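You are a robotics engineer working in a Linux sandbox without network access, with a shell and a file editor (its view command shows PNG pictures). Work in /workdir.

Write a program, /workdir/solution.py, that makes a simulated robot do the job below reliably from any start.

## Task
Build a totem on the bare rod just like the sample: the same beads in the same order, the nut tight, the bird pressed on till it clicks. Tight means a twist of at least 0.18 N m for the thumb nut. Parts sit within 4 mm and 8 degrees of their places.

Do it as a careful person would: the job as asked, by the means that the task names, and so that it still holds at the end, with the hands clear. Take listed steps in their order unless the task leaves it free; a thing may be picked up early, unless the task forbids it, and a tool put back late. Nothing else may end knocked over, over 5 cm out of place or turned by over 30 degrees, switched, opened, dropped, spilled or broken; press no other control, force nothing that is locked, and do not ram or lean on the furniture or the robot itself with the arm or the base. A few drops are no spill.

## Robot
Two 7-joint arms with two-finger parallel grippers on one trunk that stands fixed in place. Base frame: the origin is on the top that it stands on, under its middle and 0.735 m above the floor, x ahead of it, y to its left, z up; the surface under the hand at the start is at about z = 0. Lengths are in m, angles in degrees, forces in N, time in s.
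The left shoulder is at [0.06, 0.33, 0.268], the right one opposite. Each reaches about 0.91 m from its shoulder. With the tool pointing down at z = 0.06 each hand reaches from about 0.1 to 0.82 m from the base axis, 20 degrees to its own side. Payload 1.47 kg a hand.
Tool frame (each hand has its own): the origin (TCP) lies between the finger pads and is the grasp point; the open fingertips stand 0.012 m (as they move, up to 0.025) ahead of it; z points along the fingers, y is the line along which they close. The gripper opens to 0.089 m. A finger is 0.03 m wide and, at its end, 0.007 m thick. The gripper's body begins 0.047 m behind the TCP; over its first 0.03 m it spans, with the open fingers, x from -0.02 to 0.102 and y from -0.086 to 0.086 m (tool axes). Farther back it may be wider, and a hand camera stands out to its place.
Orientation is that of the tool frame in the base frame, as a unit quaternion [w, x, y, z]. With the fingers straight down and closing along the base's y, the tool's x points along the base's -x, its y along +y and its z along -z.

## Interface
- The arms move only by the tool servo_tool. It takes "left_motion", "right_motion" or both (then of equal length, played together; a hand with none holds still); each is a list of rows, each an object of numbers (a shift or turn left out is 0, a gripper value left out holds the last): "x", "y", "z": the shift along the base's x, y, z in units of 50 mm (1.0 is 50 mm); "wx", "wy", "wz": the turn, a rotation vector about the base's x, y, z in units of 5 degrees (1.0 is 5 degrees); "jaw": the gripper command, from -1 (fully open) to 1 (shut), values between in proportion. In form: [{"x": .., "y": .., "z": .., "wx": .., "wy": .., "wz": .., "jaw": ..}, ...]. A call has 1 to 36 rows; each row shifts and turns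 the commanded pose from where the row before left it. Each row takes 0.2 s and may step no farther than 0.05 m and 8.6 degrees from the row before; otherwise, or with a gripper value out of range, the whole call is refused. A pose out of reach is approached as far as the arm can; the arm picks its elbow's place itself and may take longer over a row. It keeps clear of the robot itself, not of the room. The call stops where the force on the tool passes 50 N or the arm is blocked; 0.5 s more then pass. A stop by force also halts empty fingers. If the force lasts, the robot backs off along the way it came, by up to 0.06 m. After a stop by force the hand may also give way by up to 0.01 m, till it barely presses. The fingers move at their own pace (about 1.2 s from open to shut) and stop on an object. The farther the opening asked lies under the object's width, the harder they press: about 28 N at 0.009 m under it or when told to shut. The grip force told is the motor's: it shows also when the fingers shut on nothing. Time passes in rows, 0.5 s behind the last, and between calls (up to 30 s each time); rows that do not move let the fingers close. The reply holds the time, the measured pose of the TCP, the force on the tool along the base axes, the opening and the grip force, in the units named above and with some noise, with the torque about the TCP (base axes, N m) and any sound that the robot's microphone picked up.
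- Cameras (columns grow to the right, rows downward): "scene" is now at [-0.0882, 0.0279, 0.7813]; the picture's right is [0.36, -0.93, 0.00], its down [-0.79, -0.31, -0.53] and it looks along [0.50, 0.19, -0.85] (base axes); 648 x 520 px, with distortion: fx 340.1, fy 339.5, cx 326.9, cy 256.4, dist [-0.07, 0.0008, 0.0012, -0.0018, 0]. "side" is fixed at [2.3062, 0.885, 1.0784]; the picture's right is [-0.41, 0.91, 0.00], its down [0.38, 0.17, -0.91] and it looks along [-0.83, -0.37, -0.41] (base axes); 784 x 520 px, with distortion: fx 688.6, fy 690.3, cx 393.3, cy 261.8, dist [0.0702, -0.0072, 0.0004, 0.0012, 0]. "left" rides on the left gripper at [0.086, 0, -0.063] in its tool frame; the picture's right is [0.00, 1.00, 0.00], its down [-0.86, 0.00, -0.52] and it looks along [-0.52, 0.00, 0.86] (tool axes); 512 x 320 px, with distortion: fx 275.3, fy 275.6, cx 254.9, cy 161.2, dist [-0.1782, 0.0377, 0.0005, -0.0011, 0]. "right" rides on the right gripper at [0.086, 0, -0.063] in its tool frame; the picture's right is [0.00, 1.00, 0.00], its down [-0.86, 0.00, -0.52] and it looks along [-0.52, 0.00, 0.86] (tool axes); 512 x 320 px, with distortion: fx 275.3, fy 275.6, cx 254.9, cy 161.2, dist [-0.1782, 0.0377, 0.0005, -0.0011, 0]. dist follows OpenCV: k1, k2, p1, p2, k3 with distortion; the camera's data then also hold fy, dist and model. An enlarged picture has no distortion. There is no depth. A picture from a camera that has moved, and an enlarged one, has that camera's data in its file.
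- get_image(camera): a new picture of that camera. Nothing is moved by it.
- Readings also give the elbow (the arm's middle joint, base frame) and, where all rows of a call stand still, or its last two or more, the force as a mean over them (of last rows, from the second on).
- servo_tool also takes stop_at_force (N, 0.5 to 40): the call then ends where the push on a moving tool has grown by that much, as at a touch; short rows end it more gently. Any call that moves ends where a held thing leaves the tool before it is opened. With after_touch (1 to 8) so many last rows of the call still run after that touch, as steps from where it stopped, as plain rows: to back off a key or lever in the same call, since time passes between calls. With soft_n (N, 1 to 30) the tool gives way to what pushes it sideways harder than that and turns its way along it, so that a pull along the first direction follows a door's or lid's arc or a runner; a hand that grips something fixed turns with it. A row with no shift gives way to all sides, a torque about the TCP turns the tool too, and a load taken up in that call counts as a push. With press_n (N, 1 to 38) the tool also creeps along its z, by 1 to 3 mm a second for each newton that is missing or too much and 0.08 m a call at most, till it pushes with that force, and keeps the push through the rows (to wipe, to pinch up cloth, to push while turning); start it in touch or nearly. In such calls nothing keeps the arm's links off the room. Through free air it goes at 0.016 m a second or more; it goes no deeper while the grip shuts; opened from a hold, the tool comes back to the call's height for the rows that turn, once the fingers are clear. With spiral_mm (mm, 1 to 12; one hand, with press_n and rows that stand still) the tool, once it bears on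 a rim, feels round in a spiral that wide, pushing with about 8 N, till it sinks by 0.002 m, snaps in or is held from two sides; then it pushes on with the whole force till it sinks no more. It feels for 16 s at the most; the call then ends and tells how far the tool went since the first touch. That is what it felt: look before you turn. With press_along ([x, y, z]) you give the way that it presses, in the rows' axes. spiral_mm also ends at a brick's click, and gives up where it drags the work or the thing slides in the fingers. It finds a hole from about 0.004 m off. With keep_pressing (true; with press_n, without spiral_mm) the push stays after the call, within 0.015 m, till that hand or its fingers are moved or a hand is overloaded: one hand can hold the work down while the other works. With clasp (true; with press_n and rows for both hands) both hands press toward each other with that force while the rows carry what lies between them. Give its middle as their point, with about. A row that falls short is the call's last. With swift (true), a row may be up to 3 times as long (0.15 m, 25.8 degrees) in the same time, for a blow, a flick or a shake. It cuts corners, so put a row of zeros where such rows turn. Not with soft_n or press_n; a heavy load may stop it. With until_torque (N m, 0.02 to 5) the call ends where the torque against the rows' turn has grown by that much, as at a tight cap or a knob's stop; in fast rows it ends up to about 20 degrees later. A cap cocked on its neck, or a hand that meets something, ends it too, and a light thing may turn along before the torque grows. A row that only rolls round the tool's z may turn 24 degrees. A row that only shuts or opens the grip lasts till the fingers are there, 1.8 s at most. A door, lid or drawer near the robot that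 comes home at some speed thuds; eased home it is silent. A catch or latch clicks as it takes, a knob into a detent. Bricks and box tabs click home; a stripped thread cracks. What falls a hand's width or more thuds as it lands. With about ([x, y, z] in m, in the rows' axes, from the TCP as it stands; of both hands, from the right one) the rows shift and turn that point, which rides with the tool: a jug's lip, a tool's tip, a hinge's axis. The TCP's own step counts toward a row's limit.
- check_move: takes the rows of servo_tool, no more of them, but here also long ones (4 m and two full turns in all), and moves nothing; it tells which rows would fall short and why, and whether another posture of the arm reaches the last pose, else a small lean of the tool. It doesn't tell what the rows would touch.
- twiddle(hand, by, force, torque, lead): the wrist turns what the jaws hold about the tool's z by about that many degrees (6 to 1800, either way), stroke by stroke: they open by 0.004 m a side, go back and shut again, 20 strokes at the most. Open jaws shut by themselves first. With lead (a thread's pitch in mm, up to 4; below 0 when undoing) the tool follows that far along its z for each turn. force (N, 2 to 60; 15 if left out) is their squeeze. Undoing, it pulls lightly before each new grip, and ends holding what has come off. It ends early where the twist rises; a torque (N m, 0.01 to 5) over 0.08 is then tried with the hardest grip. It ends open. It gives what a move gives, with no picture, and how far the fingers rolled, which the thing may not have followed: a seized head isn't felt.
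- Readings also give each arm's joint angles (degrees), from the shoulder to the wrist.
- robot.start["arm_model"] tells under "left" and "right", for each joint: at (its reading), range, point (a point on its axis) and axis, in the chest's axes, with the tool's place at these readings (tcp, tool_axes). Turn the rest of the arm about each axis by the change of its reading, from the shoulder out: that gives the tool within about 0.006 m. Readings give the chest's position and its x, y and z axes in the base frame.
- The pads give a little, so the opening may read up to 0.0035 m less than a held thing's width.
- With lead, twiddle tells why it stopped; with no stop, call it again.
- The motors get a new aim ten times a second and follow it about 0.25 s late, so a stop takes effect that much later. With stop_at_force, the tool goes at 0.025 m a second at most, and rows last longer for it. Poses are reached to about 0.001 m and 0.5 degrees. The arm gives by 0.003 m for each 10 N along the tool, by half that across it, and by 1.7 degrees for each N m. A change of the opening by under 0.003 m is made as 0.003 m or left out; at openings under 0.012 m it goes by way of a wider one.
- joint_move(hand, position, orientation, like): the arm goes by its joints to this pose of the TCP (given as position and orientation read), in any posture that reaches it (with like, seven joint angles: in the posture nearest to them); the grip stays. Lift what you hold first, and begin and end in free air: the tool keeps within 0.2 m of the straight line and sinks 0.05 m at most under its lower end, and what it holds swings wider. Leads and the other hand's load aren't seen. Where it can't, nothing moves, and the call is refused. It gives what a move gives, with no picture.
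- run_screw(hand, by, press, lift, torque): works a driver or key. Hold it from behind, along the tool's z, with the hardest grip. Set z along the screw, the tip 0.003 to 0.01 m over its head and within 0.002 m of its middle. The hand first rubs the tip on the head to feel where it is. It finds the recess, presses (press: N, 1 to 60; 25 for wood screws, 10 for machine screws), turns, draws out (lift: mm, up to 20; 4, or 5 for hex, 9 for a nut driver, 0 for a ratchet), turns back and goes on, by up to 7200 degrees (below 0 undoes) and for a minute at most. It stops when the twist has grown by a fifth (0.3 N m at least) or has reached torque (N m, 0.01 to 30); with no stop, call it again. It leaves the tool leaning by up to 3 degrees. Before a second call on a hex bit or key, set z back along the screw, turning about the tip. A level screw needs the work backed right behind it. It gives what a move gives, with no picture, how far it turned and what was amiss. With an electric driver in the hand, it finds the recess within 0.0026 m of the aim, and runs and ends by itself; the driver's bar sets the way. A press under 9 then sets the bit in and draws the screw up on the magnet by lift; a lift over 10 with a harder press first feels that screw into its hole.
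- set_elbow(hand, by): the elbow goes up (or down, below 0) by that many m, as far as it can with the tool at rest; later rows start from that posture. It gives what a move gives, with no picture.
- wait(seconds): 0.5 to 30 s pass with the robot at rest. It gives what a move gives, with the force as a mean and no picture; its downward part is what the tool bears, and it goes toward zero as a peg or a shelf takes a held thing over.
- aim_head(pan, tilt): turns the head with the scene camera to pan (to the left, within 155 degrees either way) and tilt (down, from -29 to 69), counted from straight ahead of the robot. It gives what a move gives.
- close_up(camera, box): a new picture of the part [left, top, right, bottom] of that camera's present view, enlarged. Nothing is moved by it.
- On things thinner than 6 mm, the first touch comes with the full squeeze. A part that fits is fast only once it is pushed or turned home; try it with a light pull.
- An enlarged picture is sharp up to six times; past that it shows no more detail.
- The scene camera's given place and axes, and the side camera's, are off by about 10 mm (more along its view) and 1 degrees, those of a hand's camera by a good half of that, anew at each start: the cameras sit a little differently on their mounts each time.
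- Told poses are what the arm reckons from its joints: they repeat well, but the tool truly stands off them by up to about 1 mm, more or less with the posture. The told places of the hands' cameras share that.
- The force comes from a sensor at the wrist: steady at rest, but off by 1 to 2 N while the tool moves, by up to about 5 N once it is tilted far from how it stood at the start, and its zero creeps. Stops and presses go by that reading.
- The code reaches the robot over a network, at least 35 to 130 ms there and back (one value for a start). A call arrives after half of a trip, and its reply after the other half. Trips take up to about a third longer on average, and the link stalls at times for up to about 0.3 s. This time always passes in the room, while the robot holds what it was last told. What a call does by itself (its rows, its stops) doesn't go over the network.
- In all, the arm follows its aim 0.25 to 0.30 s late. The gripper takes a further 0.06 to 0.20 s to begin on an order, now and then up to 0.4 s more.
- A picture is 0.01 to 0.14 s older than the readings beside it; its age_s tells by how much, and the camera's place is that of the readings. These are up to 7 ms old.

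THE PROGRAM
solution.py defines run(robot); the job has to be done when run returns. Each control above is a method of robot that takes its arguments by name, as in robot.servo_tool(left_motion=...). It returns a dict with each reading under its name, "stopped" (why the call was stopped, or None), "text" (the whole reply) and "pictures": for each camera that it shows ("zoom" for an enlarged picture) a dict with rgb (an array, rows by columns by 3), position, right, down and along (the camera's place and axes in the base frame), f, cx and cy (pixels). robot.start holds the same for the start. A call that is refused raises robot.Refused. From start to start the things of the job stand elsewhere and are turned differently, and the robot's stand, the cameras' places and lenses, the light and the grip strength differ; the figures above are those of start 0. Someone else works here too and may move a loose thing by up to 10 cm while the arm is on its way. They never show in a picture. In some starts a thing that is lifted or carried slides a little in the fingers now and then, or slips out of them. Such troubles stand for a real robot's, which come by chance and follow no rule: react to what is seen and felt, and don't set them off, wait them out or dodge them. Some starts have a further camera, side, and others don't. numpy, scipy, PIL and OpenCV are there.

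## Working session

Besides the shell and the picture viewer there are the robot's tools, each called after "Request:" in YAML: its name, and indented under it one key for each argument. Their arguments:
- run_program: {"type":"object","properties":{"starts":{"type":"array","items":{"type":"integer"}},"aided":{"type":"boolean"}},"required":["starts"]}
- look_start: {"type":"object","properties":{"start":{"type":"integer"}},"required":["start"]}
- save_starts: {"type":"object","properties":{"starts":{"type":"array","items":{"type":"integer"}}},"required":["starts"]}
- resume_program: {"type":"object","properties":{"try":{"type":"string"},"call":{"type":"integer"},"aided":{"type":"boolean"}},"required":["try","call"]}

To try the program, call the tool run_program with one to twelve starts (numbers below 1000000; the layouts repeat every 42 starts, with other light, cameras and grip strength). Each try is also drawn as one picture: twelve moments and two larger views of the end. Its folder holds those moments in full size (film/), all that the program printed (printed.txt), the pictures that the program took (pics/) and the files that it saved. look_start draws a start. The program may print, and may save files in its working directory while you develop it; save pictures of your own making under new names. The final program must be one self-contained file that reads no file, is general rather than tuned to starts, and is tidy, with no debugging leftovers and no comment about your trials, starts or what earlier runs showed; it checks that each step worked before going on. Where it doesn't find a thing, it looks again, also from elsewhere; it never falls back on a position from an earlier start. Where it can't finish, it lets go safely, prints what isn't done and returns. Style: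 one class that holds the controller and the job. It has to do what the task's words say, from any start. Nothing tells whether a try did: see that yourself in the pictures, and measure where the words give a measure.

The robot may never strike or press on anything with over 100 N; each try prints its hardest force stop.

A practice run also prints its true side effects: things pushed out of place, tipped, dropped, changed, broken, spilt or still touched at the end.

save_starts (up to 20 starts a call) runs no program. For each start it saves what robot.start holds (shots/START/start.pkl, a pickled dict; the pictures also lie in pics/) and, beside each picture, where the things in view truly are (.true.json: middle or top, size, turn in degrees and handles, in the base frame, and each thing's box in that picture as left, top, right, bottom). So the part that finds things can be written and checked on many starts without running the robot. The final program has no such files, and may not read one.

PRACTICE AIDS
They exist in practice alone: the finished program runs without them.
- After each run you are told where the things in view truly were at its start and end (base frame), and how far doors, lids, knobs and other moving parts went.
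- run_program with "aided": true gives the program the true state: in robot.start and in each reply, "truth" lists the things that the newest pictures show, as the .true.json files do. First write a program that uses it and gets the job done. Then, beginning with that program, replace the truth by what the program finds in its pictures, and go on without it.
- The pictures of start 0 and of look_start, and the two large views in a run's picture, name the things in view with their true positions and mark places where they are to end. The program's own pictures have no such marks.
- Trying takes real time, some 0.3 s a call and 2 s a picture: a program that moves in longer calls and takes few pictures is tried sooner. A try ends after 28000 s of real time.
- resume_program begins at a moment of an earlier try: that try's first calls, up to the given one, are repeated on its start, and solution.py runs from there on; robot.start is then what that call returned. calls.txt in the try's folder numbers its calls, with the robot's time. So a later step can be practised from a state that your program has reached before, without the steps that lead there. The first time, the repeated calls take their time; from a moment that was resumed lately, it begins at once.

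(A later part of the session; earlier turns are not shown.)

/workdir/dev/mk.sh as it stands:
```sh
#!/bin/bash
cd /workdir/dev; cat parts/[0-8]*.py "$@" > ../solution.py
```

```bash
cd /workdir/dev; cat parts/40_sight.py
```

```text
    # ------------------------------------------------------------------ pictures

    def colour_gap(self, rgb, colour):
        """How far the hue and saturation of each pixel are from the colour with this number."""
        log = np.log(rgb + 6)
        near, far = (complex(*end) for end in list(self.COLOURS.values())[colour])
        along = (log[..., 0] - log[..., 1] + 1j * (log[..., 2] - log[..., 1]) - near) / (far - near)
        return np.abs(along - along.real.clip(0, 1)) * abs(far - near)

    def develop(self, hand, picture):
        """A hand camera's picture, freed of distortion and colour cast, with a colour label for each pixel (-1: none)."""
        lens = np.array([[picture["f"], 0, picture["cx"]], [0, picture["fy"], picture["cy"]], [0, 0, 1]])
        size = (np.array(picture["rgb"].shape[1::-1]) * 1.2).astype(int)
        pinhole = np.array([[picture["f"], 0, size[0] / 2], [0, picture["f"], size[1] / 2], [0, 0, 1]])
        maps = cv2.initUndistortRectifyMap(lens, np.array(picture["dist"]), None, pinhole, size.tolist(), cv2.CV_32FC1)
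        rgb = cv2.remap(picture["rgb"], *maps, cv2.INTER_CUBIC, borderMode=cv2.BORDER_REPLICATE).astype(np.float32)
        rgb = cv2.GaussianBlur(rgb, (0, 0), 0.6)
        inside = cv2.erode(cv2.remap(np.ones(picture["rgb"].shape[:2], np.uint8), *maps, cv2.INTER_NEAREST), None) > 0
        if hand not in self.balance:
            wood = rgb[inside & (np.abs(np.log((rgb + 6) / (rgb[..., 1:2] + 6) / self.WOOD_TINT)) < 0.13).all(axis=2)]
            tint = np.median(np.vstack([(wood + 6) / (wood[:, 1:2] + 6), self.WOOD_TINT]), axis=0)
            self.balance[hand] = (self.WOOD_TINT / tint).astype(np.float32)
        rgb *= self.balance[hand]
        label = np.where(inside, np.argmin([self.colour_gap(rgb, colour) for colour in range(len(self.COLOURS))], axis=0), -1)
        axes = Rotation.from_matrix(np.transpose([picture[key] for key in ("right", "down", "along")])).as_matrix()
        robot, loads = [self.balls_along(self.MAST)], {}
        for arm in self.HANDS:
            centres, radii, link = self.body(arm, self.joints(arm)[None])
            robot.append(np.c_[centres[0], radii][(link != 6) | (arm != hand)])
            if self.held[arm]:
                loads[self.held[arm].kind.name] = np.r_[self.carried(arm).position, self.held[arm].kind.reach]
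        return Record(hand=hand, rgb=rgb, label=label.astype(np.int8), f=picture["f"], centre=size / 2,
                      position=np.array(picture["position"]), axes=axes, robot=np.vstack(robot), loads=loads)

    def look(self, hand):
        return self.develop(hand, self.robot.get_image(camera=hand)["pictures"][hand])

    def camera(self, view):
        """The camera's place and axes, corrected for how it sits on its mount."""
        mount = self.mounts[view.hand]
        return view.position + view.axes @ mount[:3], view.axes @ cv2.Rodrigues(mount[3:])[0]

    def project(self, view, points):
        origin, axes = self.camera(view)
        local = (points - origin) @ axes
        return view.centre + view.f * local[..., :2] / np.maximum(local[..., 2:], 0.01)

    def ground(self, view, pixel, height):
        """The point at this height that a pixel shows."""
        origin, axes = self.camera(view)
        ray = axes @ np.r_[(pixel - view.centre) / view.f, 1]
        return origin + ray * (origin[2] - height) / max(-ray[2], 0.01)

    def labels(self, view, points):
        """The colour label that the picture has at each point, -1 where it is outside."""
        u, v = np.moveaxis(np.round(self.project(view, points)).astype(int), -1, 0)
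        rows, columns = view.label.shape
        return np.where((u >= 0) & (u < columns) & (v >= 0) & (v < rows), view.label[v % rows, u % columns], -1)

    @staticmethod
    def hidden(origin, points, balls):
        """Which points cannot be seen from the origin for the balls."""
        rays, centres = points - origin, balls[:, :3] - origin
        length = np.linalg.norm(rays, axis=1, keepdims=True)
        along = rays / length @ centres.T
        nearest = along.clip(0, length)
        return ((centres ** 2).sum(axis=1) - nearest * (2 * along - nearest) < balls[:, 3] ** 2).any(axis=1)

    def visible(self, view, points, name=None):
        """Which points of the named thing are in the picture, and not behind the robot, its load or a tower."""
        origin = self.camera(view)[0]
        balls = [view.robot] + [ball for load, ball in view.loads.items() if load != name]
        seen = (self.labels(view, points) >= 0) & ~self.hidden(origin, points, np.vstack(balls))
        for tower, top in (("sample", self.TOTEM_TOP), ("stand", self.stack_top())):
            if tower not in self.things:
                continue
            foot, axes = self.things[tower].position, self.things[tower].axes
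            if tower != name:
                box = np.array([[-1, -1, 0], [1, 1, 1]]) * [self.BASE_SIDE / 2, self.BASE_SIDE / 2, self.BASE_TOP - 0.002]
                crossings = (box - (origin - foot) @ axes)[:, None] / ((points - origin) @ axes + 1e-12)
                seen &= crossings.min(axis=0).max(axis=1) > crossings.max(axis=0).min(axis=1).clip(max=1)
            if top > self.BASE_TOP:
                beads = self.balls_along([(foot + [0, 0, self.BASE_TOP + 0.02], foot + [0, 0, top - 0.01], 0.028)])
                beads[beads[:, 2] > self.ROD_TOP, 3] = 0.042
                seen &= (points[:, 2] > top) | ~self.hidden(origin, points, beads)
        return seen

    # ------------------------------------------------------------------ fitting shapes to pictures

    def outline(self, view, thing):
        """Visible points on a thing's silhouette and on the rim of its hole, their normals in the picture, and which are the rim's."""
        kind, origin = thing.kind, self.camera(view)[0]
        clouds = [thing.position + part @ thing.axes.T for part in kind.parts]
        solids = len(clouds)
        for radius, height in kind.ends:
            toward = (origin - thing.position) @ thing.axes - [0, 0, height]
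            if toward[2] * np.sign(height) > 0.25 * np.linalg.norm(toward):
                clouds.append(thing.position + self.lathe([(radius, height)]) @ thing.axes.T)
        rings = []
        for cloud in clouds:
            pixels = self.project(view, cloud)
            order = cv2.convexHull(pixels.astype(np.float32), returnPoints=False).ravel()
            order = np.r_[order, order[0]]
            sides = np.diff(pixels[order], axis=0)
            lengths = np.linalg.norm(sides, axis=1) + 1e-9
            rings.append((cloud[order], pixels[order[:-1]], sides[:, ::-1] * [1, -1] / lengths[:, None], lengths))
        found = []
        for index, (corners, _, normals, lengths) in enumerate(rings):
            run = np.r_[0, np.cumsum(lengths)]
            at = np.linspace(0, run[-1], int(np.clip(run[-1] / 2, 12, 160)), endpoint=False)
            side = np.searchsorted(run, at, "right") - 1
            share = ((at - run[side]) / lengths[side])[:, None]
            depth = np.linalg.norm(corners - origin, axis=1, keepdims=True)
            share = share * depth[side] / (share * depth[side] + (1 - share) * depth[side + 1])
            points = corners[side] + share * (corners[side + 1] - corners[side])
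            pixels, free = self.project(view, points), np.ones(len(at), bool)
            for other, (_, starts, outward, _) in enumerate(rings[:solids]):
                if index != other and index < solids:
                    free &= (pixels @ outward.T - (starts * outward).sum(axis=1)).max(axis=1) > 1.5
            found.append((points[free], normals[side][free], np.full(free.sum(), index >= solids)))
        points, normals, rim = map(np.concatenate, zip(*found))
        seen = self.visible(view, points, kind.name)
        return points[seen], normals[seen], rim[seen]

    def edges(self, view, thing, span):
        """Searches across the expected outline, span pixels either way, for the thing's edges in the picture."""
        points, normals, rim = self.outline(view, thing)
        if len(points) < 6:
            return None
        steps = np.arange(-span - 2.5, span + 2.6, 0.5)
        across = (self.project(view, points)[:, None] + steps[:, None] * normals[:, None]).astype(np.float32)
        rgb = cv2.remap(view.rgb, across, None, cv2.INTER_LINEAR, borderMode=cv2.BORDER_REPLICATE)
        gap = np.min([self.colour_gap(rgb, colour) for colour in thing.kind.colours], axis=0)
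        gap[rim] = 0.3 * np.log(rgb[rim].sum(axis=2) + 20)
        change = np.linalg.norm(rgb[:, 6:-4] - rgb[:, 4:-6], axis=2)
        agreement = ((gap[:, 10:] + gap[:, 8:-2] - gap[:, :-10] - gap[:, 2:-8]) / 0.25).clip(0.15, 1)
        if thing.kind.name in ("stand", "rod"):
            agreement[points[:, 2] > 2 * self.BASE_TOP] = 1
        steps = steps[5:-5]
        best = np.argmax(change * agreement * np.exp(-0.5 * (steps / span) ** 2), axis=1).clip(1, len(steps) - 2)
        rows = np.arange(len(points))
        low, peak, high = (change[rows, best + k] for k in (-1, 0, 1))
        offset = steps[best] + (0.25 * (high - low) / np.maximum(2 * peak - low - high, 1e-6)).clip(-0.5, 0.5)
        contrast = np.linalg.norm(rgb[rows, best + 8] - rgb[rows, best + 2], axis=1) / (rgb[rows, best + 5].mean(axis=1) + 20)
        weight = (contrast / 0.18).clip(0, 1) * np.sqrt(agreement[rows, best])
        return Record(points=points, normals=normals, rim=rim, offset=offset, weight=weight)

    def adjust(self, things, views, spans, mounts=False):
        """Shifts and turns the things, and on request the cameras' mounts, till their outlines meet the pictures' edges.

        A thing's leeway tells how far it may be off, and spans how many pixels each round searches.
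        """
        count = len(things)
        mount_leeway = self.MOUNTED if mounts else np.full(6, 1e-9)
        stiffness = np.diag(np.concatenate([thing.leeway for thing in things] + [mount_leeway] * 2) ** -2.0)
        moved = np.r_[np.zeros(6 * count), *(self.mounts[hand] * mounts for hand in self.HANDS)]
        for span in spans:
            rows, offsets, weights = [], [], []
            for view in views:
                origin, axes = self.camera(view)
                column = 6 * (count + self.HANDS.index(view.hand))
                for index, thing in enumerate(things):
                    edge = self.edges(view, thing, span)
                    if edge:
                        local = (edge.points - origin) @ axes
                        pull = np.c_[edge.normals, -(edge.normals * local[:, :2]).sum(axis=1) / local[:, 2]] * view.f / local[:, 2:]
                        row = np.zeros((len(local), len(moved)))
                        row[:, 6 * index:6 * index + 6] = np.c_[pull @ axes.T, np.cross(edge.points - thing.position, pull @ axes.T)]
                        row[:, column:column + 6] = -np.c_[pull, np.cross(local, pull)]
                        # Blur makes a whole outline look a little wider or narrower, so its size counts for little.
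                        mean = 0.93 * np.outer(~edge.rim, edge.weight * ~edge.rim) / (edge.weight @ ~edge.rim + 1e-6)
                        rows.append(row - mean @ row)
                        offsets.append(edge.offset - mean @ edge.offset)
                        weights.append(edge.weight)
            if not rows:
                return
            J, offset, weight = map(np.concatenate, (rows, offsets, weights))
            step = np.zeros(len(moved))
            for scale in (span, span / 2, span / 4, span / 4):
                trusted = J.T * weight / (1 + ((offset - J @ step) / scale) ** 2) ** 2
                step = np.linalg.solve(trusted @ J + stiffness, trusted @ offset - stiffness @ moved)
            moved += step
            for thing, change in zip(things, step.reshape(-1, 6)):
                thing.position = thing.position + change[:3]
                thing.axes = cv2.Rodrigues(change[3:])[0] @ thing.axes
            if mounts:
                self.mounts = dict(zip(self.HANDS, moved[-12:].reshape(2, 6).copy()))

    def match(self, thing, views, blur=1.2):
        """How well the pictures bear out a thing's outline, colour and open hole, from 0 to 1; 0 if they do not show it."""
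        outline, hole = [0] * 5, [0.3] * 2
        for view in views:
            within = blur * max(1, 0.0009 * view.f / np.linalg.norm(thing.position - view.position))
            edge = self.edges(view, thing, 2 * within)
            if edge and (~edge.rim).sum() > 8:
                met = edge.weight / (1 + (edge.offset / within) ** 4)
                inner = 0.7 * edge.points + 0.3 * (thing.position + thing.kind.heart @ thing.axes.T)
                coloured = np.isin(self.labels(view, inner[~edge.rim]), thing.kind.colours).mean()
                outline += list(met[~edge.rim] * min(1, 0.3 + coloured + (thing.kind.name == "rod")))
                hole += list(met[edge.rim])
        outline, hole = np.mean(outline), np.mean(hole)
        if thing.kind.name not in self.TURNED or thing.leeway is self.THREADED:
            return 0.9 * outline
        # Between the fingers, the hole may be outside the picture and the flanks in shadow.
        if np.linalg.norm(thing.position - views[-1].position) < 0.135:
            return (2 * outline + hole) / 3
        return outline * (0.2 + 0.8 * hole)

    def best_fit(self, guesses, views, keep=3, spans=(6, 4, 2.5, 2, 2)):
        """Fits the most promising of the guesses at a thing's pose. Gives the best one, with its match as score."""
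        if len(guesses) > keep:
            guesses = sorted(guesses, key=lambda guess: -self.match(guess, views, blur=3))[:keep]
        for guess in guesses:
            self.adjust([guess], views, spans)
            guess.score = self.match(guess, views)
        return max(guesses, key=lambda guess: guess.score)

    # ------------------------------------------------------------------ finding things

    def grey_blocks(self, views):
        """The things on the table that look most like a totem's base."""
        cell = 0.005
        x, y = np.meshgrid(np.arange(0, 0.95, cell), np.arange(-0.5, 0.85, cell), indexing="ij")
        grid = np.c_[x.ravel(), y.ravel(), np.full(x.size, self.BASE_TOP)]
        seen = np.array([self.visible(view, grid) for view in views])
        grey = np.array([self.labels(view, grid) == self.GREY for view in views]) & seen
        seen, grey = (votes.sum(axis=0).reshape(x.shape).astype(np.float32) for votes in (seen, grey))
        radius = np.hypot(*np.mgrid[-26:27, -26:27]) * cell

        def share(patch):
            patch = (patch / patch.sum()).astype(np.float32)
            return cv2.filter2D(grey, -1, patch) / (cv2.filter2D(seen, -1, patch) + 0.05)

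        response = (share(radius < 0.06) - share((radius > 0.095) & (radius < 0.13))).ravel()
        blocks = []
        while response.max() > 0.25 and len(blocks) < 8:
            foot, greyness = grid[response.argmax()] * [1, 1, 0], response.max()
            response[np.linalg.norm(grid[:, :2] - foot[:2], axis=1) < 0.11] = 0
            guesses = [self.thing("sample", foot, self.turn("z", yaw)) for yaw in range(0, 90, 15)]
            for guess in guesses:
                self.adjust([guess], views, (12, 8))
            blocks.append(self.best_fit(guesses, views))
            blocks[-1].greyness = greyness
        return [block for block in blocks if block.score > self.FAIR_MATCH and self.on_table(block.position)]

    def colourful(self, block, views):
        """The share of the height above a block at which the pictures show colour."""
        shares = []
        for shift in np.mgrid[-1:2, -1:2, :1].reshape(3, -1).T * 0.012:
            rod = block.position + shift + np.outer(np.arange(0.07, 0.32, 0.005), self.UP)
            labels = np.concatenate([self.labels(view, rod)[self.visible(view, rod)] for view in views])
            shares.append((labels > self.GREY).sum() / (len(labels) + 5))
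        return max(shares)

    def find_towers(self, views):
        """Notes where the stand is, and the sample if that is not known yet. True if both are known then."""
        blocks = self.grey_blocks(views)
        if "sample" not in self.things:
            evidence = [block.score * self.colourful(block, views) for block in blocks]
            if max(evidence, default=0) < 0.5 / len(views) ** 0.6:
                return False
            self.things["sample"] = blocks[np.argmax(evidence)]
        stands = [self.best_fit([self.thing("stand", block.position, block.axes)], views) for block in blocks
                  if block.greyness > 0.7 and np.linalg.norm(block.position - self.things["sample"].position) > 0.1]
        stand = max(stands, key=lambda stand: stand.score, default=None)
        if stand is None or stand.score < 0.37:
            return False
        self.things["stand"] = stand
        return True

    def spots(self, views, kind):
        """Patches of a kind's colour and about its size over the table, as (view, pixel), the largest of each place."""
        found = []
        for view in views:
            mask = view.label == kind.colours[0]
            if kind.colours[0] == self.GREY:
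                mask &= view.rgb[..., 2] > 1.15 * np.median(view.rgb[view.label == self.WOOD, 2])
            mask = cv2.morphologyEx(mask.astype(np.uint8), cv2.MORPH_OPEN, np.ones((3, 3), np.uint8))
            _, _, stats, middles = cv2.connectedComponentsWithStats(mask)
            for area, pixel in zip(stats[1:, cv2.CC_STAT_AREA], middles[1:]):
                point = self.ground(view, pixel, 0.016)
                full = np.pi * (view.f * kind.reach / ((point - view.position) @ view.axes[:, 2])) ** 2
                if 0.15 < area / full < 2.5 and self.visible(view, point[None])[0] and self.lies_on_table(view, pixel):
                    found.append((area, point, view, pixel))
        spots = []
        for _, point, view, pixel in sorted(found, key=lambda spot: -spot[0]):
            if all(np.linalg.norm(point - spot[0]) > 0.006 for spot in spots):
                spots.append((point, view, pixel))
        return [spot[1:] for spot in spots]

    @staticmethod
    def on_table(point):
        return -0.1 < point[0] < 0.92 and -0.5 < point[1] < 0.8

    def lies_on_table(self, view, pixel):
        """Whether what a pixel shows has the table's wood around it, or the stand's base under it."""
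        point = self.ground(view, pixel, 0.016)
        ring = point + self.lathe([(0.04, -0.016), (0.055, -0.016)])
        around = self.labels(view, ring)[self.visible(view, ring)]
        on_base = self.support(self.ground(view, pixel, self.BASE_TOP + 0.016)) > 0
        return on_base or self.on_table(point) and (around == self.WOOD).sum() > 0.3 * len(around)

    def rest_poses(self, name, tumbled):
        """The ways in which a thing lies as laid out, or may lie after a fall: tilt, axes at all headings, leeway, handicap."""
        poses = [(83, 8.5, 0), (83, 171.5, 0)] if name == "bird" else [(0, 0, 0)]
        poses += [(tilt, 90, 0.1) for tilt in self.TUMBLED.get(name, ()) if tumbled]
        for tilt, roll, handicap in poses:
            yaws = np.arange(0, 360, 20 if name == "bird" or tilt % 180 else 360)
            leeway = self.LEANING if handicap and tilt % 180 else self.RESTING
            yield tilt, self.turn("z", yaws) @ self.turn("x", tilt) @ self.turn("z", roll), leeway, handicap

    def support(self, point):
        """The height of what lies under a point: the stand's base or the table."""
        stand = self.things["stand"]
        return self.BASE_TOP * (np.abs((point - stand.position) @ stand.axes)[:2].max() < self.BASE_SIDE / 2)

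    def identify(self, names, views, tumbled=False):
        """Looks for the named loose things in the pictures and notes their poses. Gives the names of those not found."""
        fits = []
        for name in names:
            kind = self.kinds[name]
            for (view, pixel), (tilt, turns, leeway, handicap) in product(self.spots(views, kind), self.rest_poses(name, tumbled)):
                for level in {0, self.support(self.ground(view, pixel, self.BASE_TOP + 0.016)) * tumbled}:
                    place = self.ground(view, pixel, level - (kind.cloud @ turns[0, 2]).min())
                    if self.taken(place, names) or self.support(place) != level:
                        continue
                    fit = self.best_fit([self.thing(name, place, axes, leeway) for axes in turns], views, 4, (10, 6, 4, 2.5, 2))
                    if fit.score > self.GOOD_MATCH and abs(np.degrees(np.arccos(fit.axes[2, 2].clip(-1, 1))) - tilt) < 16:
                        fits.append((handicap - fit.score, fit))
        missing = list(names)
        for _, fit in sorted(fits, key=lambda ranked: ranked[0]):
            if fit.kind.name in missing and not self.taken(fit.position, missing):
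                self.things[fit.kind.name] = fit
                missing.remove(fit.kind.name)
        return missing

    def taken(self, point, ignored):
        """Whether another known thing is at this place."""
        return any(np.linalg.norm((point - thing.position)[:2]) < 0.02 for name, thing in self.things.items() if name not in ignored)

    def read_totem(self, tower, view):
        """The names of the beads on a tower's rod, from the bottom up: the stack that best explains a side view."""
        foot, origin = self.things[tower].position, self.camera(view)[0]

        def agreement(stack):
            painted = np.full(view.label.shape, -2, np.int8)
            for kind, middle in sorted(stack, key=lambda bead: -np.linalg.norm(bead[1] - origin)):
                hull = cv2.convexHull(np.round(16 * self.project(view, middle + kind.cloud)).astype(np.int32))
                cv2.fillConvexPoly(painted, hull, kind.colours[0], shift=4)
            return np.count_nonzero(painted == view.label), np.count_nonzero(painted >= 0)

        def grown(stack, level):
            right, painted = agreement(stack)
            best = right - 0.4 * painted, [kind.name for kind, _ in stack]
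            for kind in [self.kinds[name] for name in self.TURNED if name not in best[1] + ["nut"]]:
                bead = kind, foot + (level + kind.height / 2) * self.UP
                if level + kind.height < self.ROD_TOP and np.dot(agreement([bead]), (1, -0.12)) > 0:
                    best = max(best, grown(stack + [bead], level + kind.height))
            return best

        return max(grown([], self.BASE_TOP + error) for error in (-0.004, 0, 0.004))[1]

    def stack_top(self, names=None):
        """The height up to which the named things, or those threaded so far, cover a rod."""
        return self.BASE_TOP + sum(self.kinds[name].height for name in (self.threaded if names is None else names))

    def thing(self, name, position, axes, leeway=RESTING):
        return Record(kind=self.kinds[name], position=position, axes=axes, leeway=leeway)

    def carried(self, hand):
        """What a hand holds, as a thing in the base frame."""
        p, R = self.pose(hand)
        load = self.held[hand]
        return self.thing(load.kind.name, p + R @ load.position, R @ load.axes, self.SLIDING)
```

```bash
cd /workdir/dev; cat parts/50_job.py | head -330
```

```text
    # ------------------------------------------------------------------ looking around

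    def use(self, hand):
        """Makes room for a hand by parking the other one."""
        self.park(self.other(hand))
        return hand

    def overviews(self, hand):
        """Pictures of all parts of the table, one by one."""
        for x, y, yaw in ((0.3, 0.05, 300), (0.6, 0.05, 20), (0.55, 0.35, 100), (0.25, 0.4, 190)):
            if self.watch(self.use(hand), np.array([x, y, 0]), (0.5, 0.55, 0.6), (20, 30, 10), range(yaw - 40, yaw + 41, 20)):
                yield self.look(hand)

    def close_views(self, hand):
        """Pictures from close over the loose things, from three sides."""
        loose = np.array([thing.position for name, thing in self.things.items() if name in self.TURNED])
        crowding = np.exp(-(np.linalg.norm(loose - loose[:, None], axis=2) / 0.12) ** 2).sum(axis=1)
        for first in (0, 120, 240):
            if any(self.watch(self.use(hand), place, (0.18, 0.22), (31, 21, 41), range(first, first + 80, 20))
                   for place in loose[np.argsort(-crowding)]):
                yield self.look(hand)

    def survey(self):
        """Finds the two towers from afar, then the loose things, and with them how the cameras sit on their mounts."""
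        self.move("right", np.r_[self.pose("right")[0][:2], 0.41])
        views = []
        for yaw in (90, 55, 110, 35, 130, 15):
            if self.watch("right", np.array([0.35, 0.25, 0.1]), (0.65, 0.7), (45, 35), (yaw, yaw - 10, yaw + 10)):
                views.append(self.look("right"))
                if len(views) > 1 and self.find_towers(views):
                    break
        self.require("stand" in self.things, "the sample and the stand were not found")
        views += self.overviews("left")
        self.adjust(list(self.things.values()), views, (12, 10, 8, 6, 4, 3), mounts=True)
        self.identify([*self.TURNED, "bird"], views)
        self.adjust(list(self.things.values()), views, (4, 3), mounts=True)
        views += [*self.close_views("right"), *self.close_views("left")]
        self.adjust(list(self.things.values()), views, (10, 8, 6, 4, 3, 2, 2), mounts=True)
        self.identify([name for name in (*self.TURNED, "bird") if name not in self.things], views)
        self.table += [thing.position for thing in self.things.values()]

    def side_views(self, tower):
        """Pictures of a tower from the side, one by one, each from another place."""
        for hand in self.HANDS:
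            for yaws in (range(0, 360, 20), *(range(first, first + 120, 20) for first in (0, 120, 240))):
                if self.watch(self.use(hand), self.things[tower].position + [0, 0, 0.16], (0.36, 0.42, 0.5), (70, 60, 50), yaws):
                    yield self.look(hand)

    def read_sample(self):
        """The sample's beads from the bottom up, once two pictures agree on a stack that fills the rod."""
        readings = []
        for view in self.side_views("sample"):
            beads = self.read_totem("sample", view)
            if beads in readings and self.stack_top(beads) > self.ROD_TOP - 0.04:
                return beads
            readings.append(beads)
        raise RuntimeError("the sample could not be read")

    def confirm(self, name, views, least=GOOD_MATCH):
        """Refits a thing near its known pose. False, with nothing changed, if the pictures do not show it there."""
        known = self.things[name]
        fit = self.best_fit([self.thing(name, known.position, known.axes, known.leeway)], views, spans=(14, 8, 4, 2.5, 2))
        if fit.score > least:
            self.things[name] = fit
        return fit.score > least

    def review(self, name, views):
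        """Brings the poses of the loose things that the newest picture shows up to date. True if the named one is among them."""
        shown = [other for other, thing in self.things.items() if other not in ("stand", "sample")
                 and self.visible(views[-1], thing.position + 1.3 * thing.kind.cloud[::7] @ thing.axes.T).all()]
        missing = self.identify([other for other in shown if other != name and not self.confirm(other, views)], views)
        if name in self.things and self.confirm(name, views):
            return True
        return name not in self.identify([name] + [other for other in missing if other in self.things], views, tumbled=True)

    def search(self, name, near):
        """Looks for a thing that has gone astray: around a point first, then all over the table, and on the rod."""
        def pictures():
            for hand in self.HANDS:
                for yaws in (range(0, 360, 20), *(range(first, first + 120, 20) for first in (0, 120, 240))):
                    if self.watch(self.use(hand), near * [1, 1, 0], (0.36, 0.42, 0.5), (25, 35, 15, 45), yaws):
                        yield self.look(hand)
                yield from self.overviews(hand)

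        views = []
        for view in pictures():
            views.append(view)
            if self.on_rod(name, view) or len(views) > 1 and self.review(name, views[-3:]):
                return
        raise LookupError(f"the {name} is nowhere to be seen")

    def lost(self, name, trouble):
        """Forgets a thing's pose, so that it is looked for afresh. Gives the error to raise."""
        self.astray = self.things.pop(name).position
        return RuntimeError(trouble)

    def seat(self, name):
        """The height of a thing's middle once it is home."""
        return (self.BIRD_FOOT if name == "bird" else self.stack_top()) + self.kinds[name].height / 2

    def on_rod(self, name, view):
        """Notes the thing as threaded if the picture shows it on the rod, right on top of what is there already."""
        place = self.things["stand"].position + (self.seat(name) + self.NUT_TRAVEL * (name == "nut")) * self.UP
        turns = range(0, 360, 20) if name == "bird" else (0,)
        fit = self.best_fit([self.thing(name, place, self.turn("z", yaw), self.THREADED) for yaw in turns], [view])
        if fit.score > self.FAIR_MATCH and np.linalg.norm(fit.position - place) < 0.007:
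            self.threaded.append(name)
            self.topmost = fit
        return name in self.threaded

    # ------------------------------------------------------------------ picking up and setting down

    @staticmethod
    def grip_point(thing):
        return thing.position + thing.axes @ thing.kind.grip

    def grasps(self, thing):
        """Groups of tool axes that close across a thing's hole, the upright ones first, and the place for the tool."""
        kind, upright = thing.kind, abs(thing.axes[2, 2]) > 0.99
        across = thing.axes[:, 0] if upright else np.cross(self.UP, thing.axes[:, 2])
        heading = np.degrees(np.arctan2(across[1], across[0]))
        groups = [np.arange(0, 360, 15)] if upright and kind.name != "bird" else [[heading + 90], [heading - 90]]
        for tilt in (0, -15, 15, -30, -45, 30):
            for yaws in groups:
                R = self.facing(yaws, tilt)
                p = self.grasp_place(thing, R[0])
                if (p[2] - thing.position[2]) * abs(R[0, 2, 0]) < 0.012:
                    yield p, R

    def grasp_place(self, thing, R):
        """Where the tool goes to take a thing: as low over its grip as the fingertips allow."""
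        point = self.grip_point(thing)
        dip = self.fingertip(thing.kind.width - 0.003) * abs(R[2, 2]) + 0.015 * abs(R[2, 0])
        return np.r_[point[:2], max(point[2], self.support(point) + dip + 0.003)]

    @staticmethod
    def in_tool(thing, p, R):
        return Record(kind=thing.kind, position=(thing.position - p) @ R, axes=R.T @ thing.axes)

    def approach(self, name):
        """Takes a hand over a thing, if possible in a way from which that hand can go on to thread it. Gives the hand."""
        thing = self.things[name]
        ways = [(hand, p, R) for hand in self.HANDS for p, R in self.grasps(thing)]
        ways.sort(key=lambda way: abs(way[2][0, 2, 0]) + 0.3 * (way[0] == "right") + 0.6 * (way[2][0, :, 0] @ thing.axes[:, 2] > 0.5))
        for onward, care, (hand, p, R) in product((True, False), self.CARES, ways):
            opening, places = thing.kind.width + 0.004 + 0.012 * care, np.tile(p, (len(R), 1))
            plan = [(places + 0.08 * self.UP, R), (places, R)], np.zeros(len(R))
            if not self.feasible(hand, *plan, opening=opening, care=care, work=name):
                continue
            load = self.in_tool(thing, p, R[0])
            if onward and not self.feasible(hand, *self.threadings(load), opening=opening, load=load, care=care, work="stand"):
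                continue
            self.grip(self.use(hand), opening)
            if self.go(hand, *plan, cares=[care], work=name) is not None:
                return hand
        raise self.lost(name, "it is out of reach")

    def fetch(self, name):
        """Picks a thing up and lifts it. Gives the hand that holds it."""
        expected = self.things[name]
        hand = self.approach(name)
        views = [self.look(hand)]
        if not self.review(name, views):
            raise self.lost(name, "it is no longer where it was")
        thing, R = self.things[name], self.pose(hand)[1]
        self.require(np.linalg.norm(thing.position - expected.position) < 0.012, "it lies elsewhere now")
        if abs(thing.axes[2, 2]) < 0.99:
            R = self.turn("z", np.degrees(np.arctan(R[:, 1] @ thing.axes[:, 2] / (np.cross(R[:, 1], self.UP) @ thing.axes[:, 2])))) @ R
        p = self.grasp_place(thing, R)
        self.move(hand, p + 0.05 * self.UP, R)
        down = self.move(hand, p, R, stop_at_force=5)
        views.append(self.look(hand))
        there = self.confirm(name, views[1:], self.FAIR_MATCH) and np.linalg.norm(self.things[name].position - thing.position) < 0.005
        if not (down and there):
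            self.shift(hand, 0.08 * self.UP)
            raise self.lost(name, "it moved, or something is in the way")
        thing = self.thing(name, thing.position, thing.axes, np.maximum(thing.leeway, [0, 0, 0.0012, 0, 0, 0]))
        self.adjust([thing], views, (4, 2.5, 2))
        self.grip(hand, 0)
        # Fingers that are told to shut would squirt a round thing away if it slid.
        self.grip(hand, self.opening(hand) - 0.004)
        p, R = self.pose(hand)
        thing.position = thing.position - R[:, 1] * ((self.grip_point(thing) - p) @ R[:, 1])
        thing.leeway = np.r_[0.003, 0.003, 0.0001, thing.leeway[3:].clip(0.03 * (name == "bird"), 0.1)]
        self.best_fit([thing], [self.look(hand)])
        if not self.holds(hand) or thing.score < self.FAIR_MATCH:
            self.let_go(hand, thing.kind.width + 0.012)
            raise self.lost(name, "the fingers missed it")
        self.held[hand] = self.in_tool(thing, p, R)
        self.taken_at = p[2] - self.support(p), R
        del self.things[name]
        self.require(self.shift(hand, 0.08 * self.UP), "the lift was stopped")
        self.load_slid(hand, self.look(hand))
        return hand

    def load_slid(self, hand, view):
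        """Checks that the load is still between the fingers, and notes where it is if it has slid. True if it has."""
        was = self.carried(hand)
        guesses = [self.thing(was.kind.name, was.position - drop * self.UP, was.axes, self.SLIDING) for drop in np.arange(0, 0.02, 0.003)]
        now = self.best_fit(guesses, [view])
        self.require(self.holds(hand) and now.score > self.FAIR_MATCH, "it slipped")
        if np.linalg.norm(now.position - was.position) < 0.002 and now.axes[:, 2] @ was.axes[:, 2] > np.cos(np.radians(2.5)):
            return False
        self.held[hand] = self.in_tool(now, *self.pose(hand))
        depth = min(self.held[hand].position[2], self.grip_point(self.held[hand])[2])
        self.require(depth < self.fingertip(self.opening(hand)) - 0.002, "it slid to the fingertips")
        return True

    def let_go(self, hand, opening):
        """Opens the fingers and draws the hand back along them."""
        self.grip(hand, opening)
        self.held[hand] = None
        self.shift(hand, -0.08 * self.pose(hand)[1][:, 2])

    def set_down(self, hand):
        """Puts the load down as it lay before, on a free spot that lies well for both arms."""
        load, (height, R) = self.held[hand], self.taken_at
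        corners = np.array(self.table)[self.dice.integers(len(self.table), size=(400, 3))]
        spots = np.einsum("ij,ijk->ik", self.dice.dirichlet(np.ones(3), 400), corners)[:, :2]
        room = np.min([np.linalg.norm(spots - (x, y), axis=1) - radius for _, x, y, radius, _ in self.columns()], axis=0)
        cost = 15 * np.linalg.norm(spots - (0.42, 0.03), axis=1) + 150 * np.maximum(0.07 - room, 0)
        best = np.repeat(np.argsort(cost)[:40], 4)
        p, R = np.c_[spots[best], np.full(len(best), height)], self.turn("z", self.dice.uniform(0, 360, len(best))) @ R
        opening = self.opening(hand) + 0.016
        choice = self.go(hand, [(p + 0.08 * self.UP, R), (p, R)], cost[best], opening=opening, load=load)
        self.require(choice is not None, "there is no place to put it down")
        self.move(hand, p[choice] - 0.0005 * self.UP, stop_at_force=4)
        thing = self.carried(hand)
        self.astray = thing.position
        self.let_go(hand, opening)

    def free_hands(self):
        """After a setback: puts down what a hand still holds, and lets a fallen thing come to rest."""
        for hand in self.HANDS * 3:
            try:
                if self.held[hand]:
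                    self.command("wait", seconds=2)
                    load = self.carried(hand)
                    self.astray = load.position
                    off_rod = np.linalg.norm((load.position - self.things["stand"].position)[:2])
                    if off_rod < 0.008 and load.position[2] - load.kind.height / 2 < self.ROD_TOP - 0.004:
                        self.let_go(hand, load.kind.width + 0.014)
                    elif self.holds(hand):
                        self.set_down(hand)
                    self.held[hand] = None
            except (RuntimeError, self.robot.Refused) as trouble:
                print(f"Setting down: {trouble}.")

    # ------------------------------------------------------------------ threading

    def threadings(self, load):
        """Poses and costs of the ways to thread a load: look at the rod twice, slip it on, swing the hand aside, lower, draw back.

        With the fingers down the palm meets the rod's tip early, so the hand may swing about the bead, which the rod holds
        upright. What lies the wrong way up in the fingers goes on the rod just for such a swing, and can be turned over then.
        """
        kind, seat = load.kind, self.seat(load.kind.name)
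        through = max(self.ROD_TOP - kind.height / 2 - 0.004, seat)
        rows = []
        for way_up in (1, -1):
            axis = way_up * load.axes[:, 2]
            lean, skew = np.degrees([np.arctan2(-axis[0], -axis[2]), np.arcsin(axis[1])])
            if way_up < 0 and kind.name in self.ONE_WAY_UP:
                ends = [(-90, through, 0)] * int(abs(lean) < 50)
            elif kind.name in self.FASTENERS:
                ends = [(lean, seat, 0)]
            else:
                ends = [(swung, min(seat + fall, through), 100 * fall + 8 * (swung != lean)) for swung in (lean, 50, -75)
                        for fall in (0.005, 0.02, 0.035, 0.05, 0.065, 0.08) if abs(swung - lean) < 95]
            rows += [(yaw, lean, skew, *end) for yaw in range(0, 360, 20) for end in ends if abs(lean) < 115]
        yaw, lean, skew, swung, low, cost = np.reshape(rows, (-1, 6)).T
        R, aside = (self.turn("z", yaw) @ self.turn("x", skew) @ self.facing(0, tilt) for tilt in (lean, swung))

        def place(height, axes):
            return self.things["stand"].position + np.multiply.outer(height, self.UP) - axes @ load.position, axes

        over = place(self.ROD_TOP + kind.height / 2 + 0.015, R)
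        back = over[0] - R[:, :, 2] * (0.04 + 0.045 * R[:, 2, :1].clip(0, 1))
        lowered = place(low, aside)
        return [(back + 0.03 * R[:, :, 1], R), (back - 0.03 * R[:, :, 1], R), over, place(through, R), place(through, aside),
                lowered, (lowered[0] - 0.08 * aside[:, :, 2], aside)], cost

    def rod_tip(self, views):
        """Where two close pictures show the rod's tip, or None if the stand is not where it was."""
        stand = self.things["stand"]
        stand = self.best_fit([self.thing("stand", stand.position, stand.axes)], views)
        rod = self.best_fit([self.thing("rod", stand.position, stand.axes, self.UPRIGHT_ROD)], views, spans=(5, 4, 3, 2, 2))
        if rod.score < 0.15:
            return None
        tip = rod.position + self.ROD_TOP * rod.axes[:, 2]
        self.things["stand"].position[:2] += 0.4 * (tip - self.things["stand"].position)[:2]
        return tip

    def caught(self, hand):
        """Whether the rod holds the load from both sides."""
        side, pushes = self.pose(hand)[1][:, 1], []
        for by in (0.0015 * (side + self.UP), -0.003 * side, 0.0015 * side):
            self.shift(hand, by)
            pushes.append(self.force(hand) @ side)
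        return pushes[1] - pushes[0] > 2

    def slip_on(self, hand, tip):
        """Lowers the load over the rod's tip, feeling for the hole if need be. True if it went on."""
        def sunk():
            return tip[2] - self.carried(hand).position[2] + self.held[hand].kind.height / 2

        def on():
            # The bird's socket is too shallow to go by the height alone.
            return sunk() > 0.001 and self.caught(hand) if self.held[hand].kind.name == "bird" else sunk() > 0.006

        self.shift(hand, np.r_[tip[:2] - self.carried(hand).position[:2], sunk() + 0.005])
        for force in (3, 4):
            self.shift(hand, (sunk() - 0.009) * self.UP, step=0.001, stop_at_force=force)
            if on():
                return True
        if self.holds(hand):
            self.servo(hand, [{}] * 2, press_n=4, spiral_mm=4, press_along=[0, 0, -1])
        if on():
            return True
        self.shift(hand, 0.03 * self.UP)
        return False

    def swivel(self, hand, spin, by=(0, 0, 0)):
        """Turns the hand about the point where it grips its load."""
        self.shift(hand, by, spin, about=(self.pose(hand)[1] @ self.grip_point(self.held[hand])).tolist())

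    def ease(self, hand, free):
        """Follows the rod's push and twist on a threaded bead, as against the free readings, till the bead runs loose."""
        for _ in range(4):
```

```bash
cd /workdir/dev; cat parts/50_job.py | tail -n +331; cat parts/90_run.py; cat dbg.py; cat r_all.py
```

```text
            heading = np.cross(self.pose(hand)[1][:, 1], self.UP)
            push, cant = (self.force(hand) - free.force) * [1, 1, 0], (self.torque(hand) - free.torque) @ heading
            if np.linalg.norm(push) > 1.8 or abs(cant) > 0.07:
                self.swivel(hand, heading * np.radians(np.clip(10 * cant, -1.3, 1.3)), 0.0003 * push.clip(-5, 5))

    def slide(self, hand, height, free):
        """Slides a threaded bead till its middle is at this height."""
        for force in (4, 5, 6, 8, 10, 12):
            self.ease(hand, free)
            gap = self.carried(hand).position[2] - height
            if abs(gap) < 0.003 or not self.holds(hand):
                return
            if self.shift(hand, -gap * self.UP, step=0.005, stop_at_force=force, soft_n=2):
                return

    def swing(self, hand, R, free):
        """Swings the hand to the given axes about a bead on the rod's tip, so that the bead turns between the fingers."""
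        load, spin = self.held[hand], self.spin(self.pose(hand)[1], R)
        if np.linalg.norm(spin) > 0.1:
            self.slide(hand, self.ROD_TOP - load.kind.height / 2 - 0.004, free)
            pivot, upright = self.grip_point(load), self.carried(hand).axes
            slack = 0.07 * spin / np.linalg.norm(spin)
            for part in ((spin + slack) / 2, (spin + slack) / 2, -slack):
                self.ease(hand, free)
                self.swivel(hand, part)
            load.axes = self.pose(hand)[1].T @ upright
            load.position = pivot - load.axes @ load.kind.grip

    def thread(self, hand):
        """Puts the load on the rod, as far down as it goes without force or as the hand can take it."""
        for _ in range(5):
            load = self.held[hand]
            poses, cost = self.threadings(load)
            choice = self.go(hand, poses, cost, opening=self.opening(hand) + 0.014, load=load, work="stand")
            self.require(choice is not None, "this hand cannot bring it to the rod")
            _, beside, over, _, _, (p, R), _ = [(p[choice], R[choice]) for p, R in poses]
            views = [self.look(hand)]
            self.require(self.move(hand, *beside), "the move over the rod was stopped")
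            views.append(self.look(hand))
            if self.load_slid(hand, views[-1]):
                continue
            tip = self.rod_tip(views)
            if tip is None:
                self.require(self.find_towers(views) or self.find_towers(list(self.overviews(hand))), "the stand is gone")
                continue
            self.require(self.move(hand, *over), "the move over the rod was stopped")
            free = Record(force=self.force(hand), torque=self.torque(hand))
            if not self.slip_on(hand, tip):
                continue
            height = (p + R @ load.position)[2]
            self.swing(hand, R, free)
            if load.kind.name in self.ONE_WAY_UP and self.carried(hand).axes[2, 2] < 0:
                self.slide(hand, self.ROD_TOP + load.kind.height / 2 + 0.02, free)
                continue
            if load.kind.name in self.FASTENERS:
                self.shift(hand, (height - self.carried(hand).position[2]) * self.UP, step=0.002, stop_at_force=4)
            else:
                self.slide(hand, height, free)
            return
        raise RuntimeError("it does not go on the rod")

    def mount(self, name):
        """Gets a thing onto the rod, with a new attempt after each setback."""
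        for _ in range(10):
            try:
                if name not in self.things:
                    self.search(name, self.astray)
                if name in self.threaded:
                    return
                hand = self.fetch(name)
                self.thread(hand)
                if name == "bird":
                    self.grip(hand, 0)
                    self.press(hand, 0.014, 22)
                self.astray = self.things["stand"].position
                self.let_go(hand, self.opening(hand) + 0.014)
                if self.on_rod(name, self.look(hand)):
                    return
            except (RuntimeError, self.robot.Refused) as trouble:
                print(f"The {name}: {trouble}.")
                self.free_hands()
        raise RuntimeError(f"the {name} is not on the rod")

    # ------------------------------------------------------------------ nut and bird

    def come_down(self, place, yaws, roll, opening):
        """Brings a hand with the fingers down to a place on the rod, with room to roll clockwise there. Gives the hand."""
        p = np.tile(place, (len(yaws), 1))
        poses = [(p + 0.06 * self.UP, self.facing(yaws))] + [(p, self.facing(yaws - roll * share)) for share in (0, 0.5, 1)]
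        for care, hand in product(self.CARES, self.HANDS):
            self.grip(self.use(hand), opening)
            if self.go(hand, poses, 0 * yaws, cares=[care], work="stand") is not None:
                self.move(hand, place, stop_at_force=4)
                return hand
        raise RuntimeError("no hand reaches the top of the rod")

    def tighten(self):
        """Spins the nut down with the fingertips till it is tight.

        The elbow swings as the wrist rolls, so the hand rolls back after each stroke and stays in the room planned for it.
        """
        seat = self.things["stand"].position + (self.stack_top() + 0.012) * self.UP
        hand = self.come_down(seat + self.NUT_TRAVEL * self.UP, np.arange(0, 360, 20.0), self.STROKE, 0.046)
        axes, tight = self.pose(hand)[1], False
        for _ in range(50):
            if not tight and self.pose(hand)[0][2] > seat[2] - 0.006:
                self.move(hand, self.pose(hand)[0], axes)
                reply = self.command("twiddle", hand=hand, by=self.STROKE, force=15, torque=0.26, lead=1.25)
                tight = "torque asked" in (reply["stopped"] or "")
        home = self.pose(hand)[0][2] < seat[2] + 0.003
        self.let_go(hand, 0.05)
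        self.require(tight and home, "the nut is not tight")

    def press(self, hand, travel, force):
        """Presses down in small steps till the bird clicks, by this much and with this force at the most."""
        self.snapped, unloaded = False, self.force(hand)[2]
        for _ in range(int(travel / 0.001)):
            if not self.snapped and self.force(hand)[2] - unloaded < force:
                self.shift(hand, -0.001 * self.UP)

    def press_bird(self):
        """Presses on the bird's back with shut fingertips, if it has not clicked yet."""
        for force in (30, 40):
            if not self.snapped:
                beak = self.topmost.axes[:, 0]
                back = self.things["stand"].position - 0.003 * beak + (self.BIRD_FOOT + 0.037 + self.fingertip(0)) * self.UP
                yaws = np.degrees(np.arctan2(beak[1], beak[0])) + np.array([90, -90, 75, -75, 105, -105])
                hand = self.come_down(back + 0.013 * self.UP, yaws, 0, 0)
                self.press(hand, 0.03, force)
                self.shift(hand, 0.08 * self.UP)
        self.require(self.snapped, "the bird did not click")

    def work(self):
        try:
            self.survey()
            for name in self.read_sample():
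                self.mount(name)
            self.mount("nut")
            self.tighten()
            self.mount("bird")
            self.press_bird()
        except (RuntimeError, LookupError, self.robot.Refused) as trouble:
            print(f"The totem is not done: {trouble}. On the rod: {', '.join(self.threaded) or 'nothing'}.")
        for hand in self.HANDS:
            try:
                self.park(hand)
            except (RuntimeError, self.robot.Refused) as trouble:
                print(f"The {hand} arm is not parked: {trouble}.")


def run(robot):
    TotemBuilder(robot).work()


import pickle, os, time, traceback
np.set_printoptions(precision=4,suppress=True,linewidth=200)
SHORT={'totem':'stand','thumb':'nut'}
class Dbg(TotemBuilder):
    calls=0; shots=0; verbose=False; saving=True; truth={}
    def __init__(s,robot,resume=None):
        s.logf=open('log.txt','w'); s.cpu=time.process_time()
        if resume:
            s.__dict__.update(pickle.load(open(resume,'rb'))); s.robot=robot; s.kinds=s.catalogue()
            for t in [*s.things.values(),*filter(None,s.held.values())]: t.kind=s.kinds[t.kind.name]
            s.snapped=False
            if 'left_position' in robot.start: s.state=robot.start
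        else: super().__init__(robot); s.truth={}; s.learn(robot.start)
    def log(s,*a): print('[%d %.0f]'%(s.calls,s.state['t']),*a,file=s.logf,flush=True)
    def brain(s): 
        d={k:v for k,v in s.__dict__.items() if k not in('robot','logf','cpu')}; d['state']={k:v for k,v in s.state.items() if k!='pictures'}; return d
    def keep(s,name):
        pickle.dump(s.brain(),open(f'{s.calls}_{name}.ckpt','wb')); s.log('==== CKPT',name,'cpu %.0f'%(time.process_time()-s.cpu))
    def learn(s,r):
        s.truth={**s.truth,**{SHORT.get(t['name'].split()[0],t['name'].split()[0]):t for t in r.get('truth',[])}}
    def true(s,n):
        t=s.truth.get(n)
        if not t: return None
        p=np.array(t['centre'],float)
        if n in('stand','sample'): p[2]=0
        return p
    def err(s,n,p):
        return '' if s.true(n) is None else 'err %s tilt %s'%(((p-s.true(n))*1000).round(1),s.truth[n]['tilt'])
    def command(s,control,**a):
        s.calls+=1
        try: r=super().command(control,**a)
        except s.robot.Refused as e: s.log('REFUSED',control,e); raise
        std=('stopped in row','stops so far','hardest press','t:','left_','right_','chest','head pan','left joints allow','right joints allow','truth','The force is a mean','force mean')
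        extra=[l for l in r['text'].split('\n') if not l.startswith(std)]
        h=a.get('hand','right' if 'right_motion' in a else 'left')
        if control=='joint_move' and np.abs(np.subtract(r[h+'_joint angles'],a['like'])).max()>15: s.log('ASTRAY',np.round(a['like']),np.round(r[h+'_joint angles']))
        if s.verbose or extra or r['stopped']: s.log('  ',control[:5],h[0],r[h+'_position'],'F',r[h+'_wrist_force'],'T',r[h+'_ft_torque'],'o',r[h+'_opening'],r[h+'_grasp_force'],(r['stopped'] or '').replace('the force on the tool changed by as much as was asked; the commanded pose now lies on the row\'s line, as far along as the tool got','FORCE'),extra or '')
        return r
    def look(s,hand):
        s.calls+=1; r=s.robot.get_image(camera=hand); s.learn(r); pic=r['pictures'][hand]
        if s.saving: pickle.dump((pic,s.brain(),hand),open(f'v{s.calls}.pkl','wb'))
        v=s.develop(hand,pic); v.call=s.calls; return v
    def survey(s):
        super().survey(); s.log('survey',' '.join('%s %.2f'%(n[:4],t.score)+('' if s.true(n) is None else '/%.0f'%(1000*np.linalg.norm((t.position-s.true(n))[:2]))) for n,t in s.things.items()),'MISSING',set(s.kinds)-set(s.things)-{'rod'},[(m[:3]*1000).round(1) for m in s.mounts.values()])
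    def read_totem(s,t,v):
        r=super().read_totem(t,v); s.log('read',v.call,' '.join(r)); return r
    def mount(s,n): s.keep(n); return super().mount(n)
    def tighten(s): s.keep('tighten'); return super().tighten()
    def search(s,n,*a):
        s.keep('search'); r=super().search(n,*a); t=s.things.get(n); s.log('FOUND',n,'on rod' if t is None else (t.position,t.axes[:,2],round(t.score,2),s.err(n,t.position))); return r
    def approach(s,n):
        t0=time.process_time(); h=super().approach(n); R=s.pose(h)[1]; s.log('approach',n,h,'tilt %.0f'%np.degrees(np.arcsin(-R[2,0])),'cpu %.0f'%(time.process_time()-t0)); return h
    def best_fit(s,*a,**k):
        s.fit=super().best_fit(*a,**k); return s.fit
    def confirm(s,n,v,*a):
        r=super().confirm(n,v,*a); 
        if not r or s.fit.score<.55: s.log('  confirm',n,v[-1].call,r,'%.2f'%s.fit.score,s.err(n,s.fit.position))
        return r
    def load_slid(s,h,v):
        w=s.carried(h); 
        try: return super().load_slid(h,v)
        finally: s.log('  load',v.call,'%.2f'%s.fit.score,'slide %.1f'%((s.fit.position-w.position)[2]*1000),'turn %.1f'%np.degrees(np.arccos(min(1,s.fit.axes[:,2]@w.axes[:,2]))),'o',s.opening(h),s.state[h+'_grasp_force'],s.err(w.kind.name,s.carried(h).position))
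    def thread(s,h): s.keep('thread'); return super().thread(h)
    def rod_tip(s,v):
        t=super().rod_tip(v); h=v[0].hand; c=s.carried(h); R=s.pose(h)[1]; x=''
        if t is not None and s.true('stand') is not None: x='err %s REL(tool) %s'%(((t-s.true('stand')-[0,0,.288])*1000).round(1),(((t-s.true('stand')-[0,0,.288])-(c.position-s.true(c.kind.name)))@R*1000).round(1))
        s.log('  tip',v[0].call,'%.2f'%s.fit.score,None if t is None else ((t-s.things['stand'].position-[0,0,.288])*1000).round(1),'lean %.0f'%np.degrees(np.arctan2(-R[2,0],-R[2,2])),x); return t
    def swivel(s,h,w,*a): super().swivel(h,w,*a); s.log('  swivel %.0f'%np.degrees(np.linalg.norm(w)),s.force(h),s.torque(h))
    def let_go(s,h,o):
        if s.held[h]: R=s.pose(h)[1]; s.log('  let go, above seat %.0f'%((s.carried(h).position[2]-s.seat(s.held[h].kind.name))*1000),'lean %.0f'%np.degrees(np.arctan2(-R[2,0],-R[2,2])),'F',s.force(h))
        return super().let_go(h,o)
    def on_rod(s,n,v):
        z=s.seat(n); r=super().on_rod(n,v); s.log('  on_rod',n,v.call,r,'%.2f'%s.fit.score,((s.fit.position-s.things['stand'].position-[0,0,z])*1000).round(1)); return r
    def press_bird(s): s.keep('press'); s.log('snapped',s.snapped); return super().press_bird()
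    def lost(s,n,t): s.log('TROUBLE',t); return super().lost(n,t)
    def go(s,h,*a,**k):
        r=super().go(h,*a,**k)
        if r is not None and s.care<1: s.log('TIGHT',k.get('work'),np.degrees(s.joints(h)).round())
        return r
    def options(s,*a,care=1,**k): s.care=care; return super().options(*a,care=care,**k)
    def require(s,c,t):
        if not c: s.log('TROUBLE',t)
        return super().require(c,t)
    def work(s):
        try: super().work()
        finally: s.log('end cpu %.0f'%(time.process_time()-s.cpu))
    def caught(s,h):
        v=s.verbose; s.verbose=True; r=super().caught(h); s.verbose=v; s.log('  caught',r); return r
    def press(s,h,*a):
        z=s.pose(h)[0][2]; super().press(h,*a); s.log('  pressed %.1f'%((z-s.pose(h)[0][2])*1000),s.force(h),s.snapped)
def run(robot): Dbg(robot).work()
```

```bash
cd /workdir/dev; ./mk.sh dbg.py r_all.py; python -c "import ast;ast.parse(open('../solution.py').read())"; cat brief.py moved.py; df -h /workdir | tail -1; du -sh ../runs
```

```text
import sys,glob,re,os
for d in sorted(glob.glob(f'/workdir/runs/{sys.argv[1]}_*'),key=lambda d:int(d.split('start')[1])):
    if not os.path.exists(d+'/log.txt'): continue
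    L=open(d+'/log.txt').read().split('\n'); print('==',d.split('_')[-1],L[-2][:30])
    for l in L:
        if re.search(r'TROUBLE|ASTRAY|TIGHT|LAID|LAYING|leant|FOUND|REFUSED|left the tool|heard: (?!snap)|snapped False|on_rod \w+ \d+ True 0\.[34]|load \d+ 0\.[0-3]|tip \d+ 0\.[0-3]|out of reach|blocked|passe',l) or ('MISSING' in l and 'set()' not in l): print('  ',re.sub(r'F \[.*?\] T \[.*?\]|; the commanded.*?one','',l)[:170])
"""largest true shift/turn/tilt of the things that must stay put, over all logged pictures of a run"""
from data import *
for d in sorted(glob.glob(f'/workdir/runs/{sys.argv[1]}_*'),key=lambda d:int(d.split('start')[1])):
    first={}; worst={}; last={}
    for c in calls(d):
        b=pickle.load(open(f'{d}/v{c}.pkl','rb'))[1]
        for n,t in b['truth'].items():
            last[n]=t
            if n in('sample','stand','barrel','cone'):
                f=first.setdefault(n,t); e=(1000*np.linalg.norm(np.subtract(t['centre'],f['centre'])),abs((t['yaw']-f['yaw']+180)%360-180),t['tilt'])
                worst[n]=np.maximum(worst.get(n,0),e)
    leant=sum('leant' in l for l in open(d+'/log.txt'))
    print(d.split('_')[-1],' '.join('%s %.0f/%.0f/%.0f'%(n,*w) for n,w in worst.items()),'leant',leant,'berry',last.get('berry',{}).get('centre'))
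/dev/vda        252G  4.8G   77G   6% /
3.1G	../runs
```

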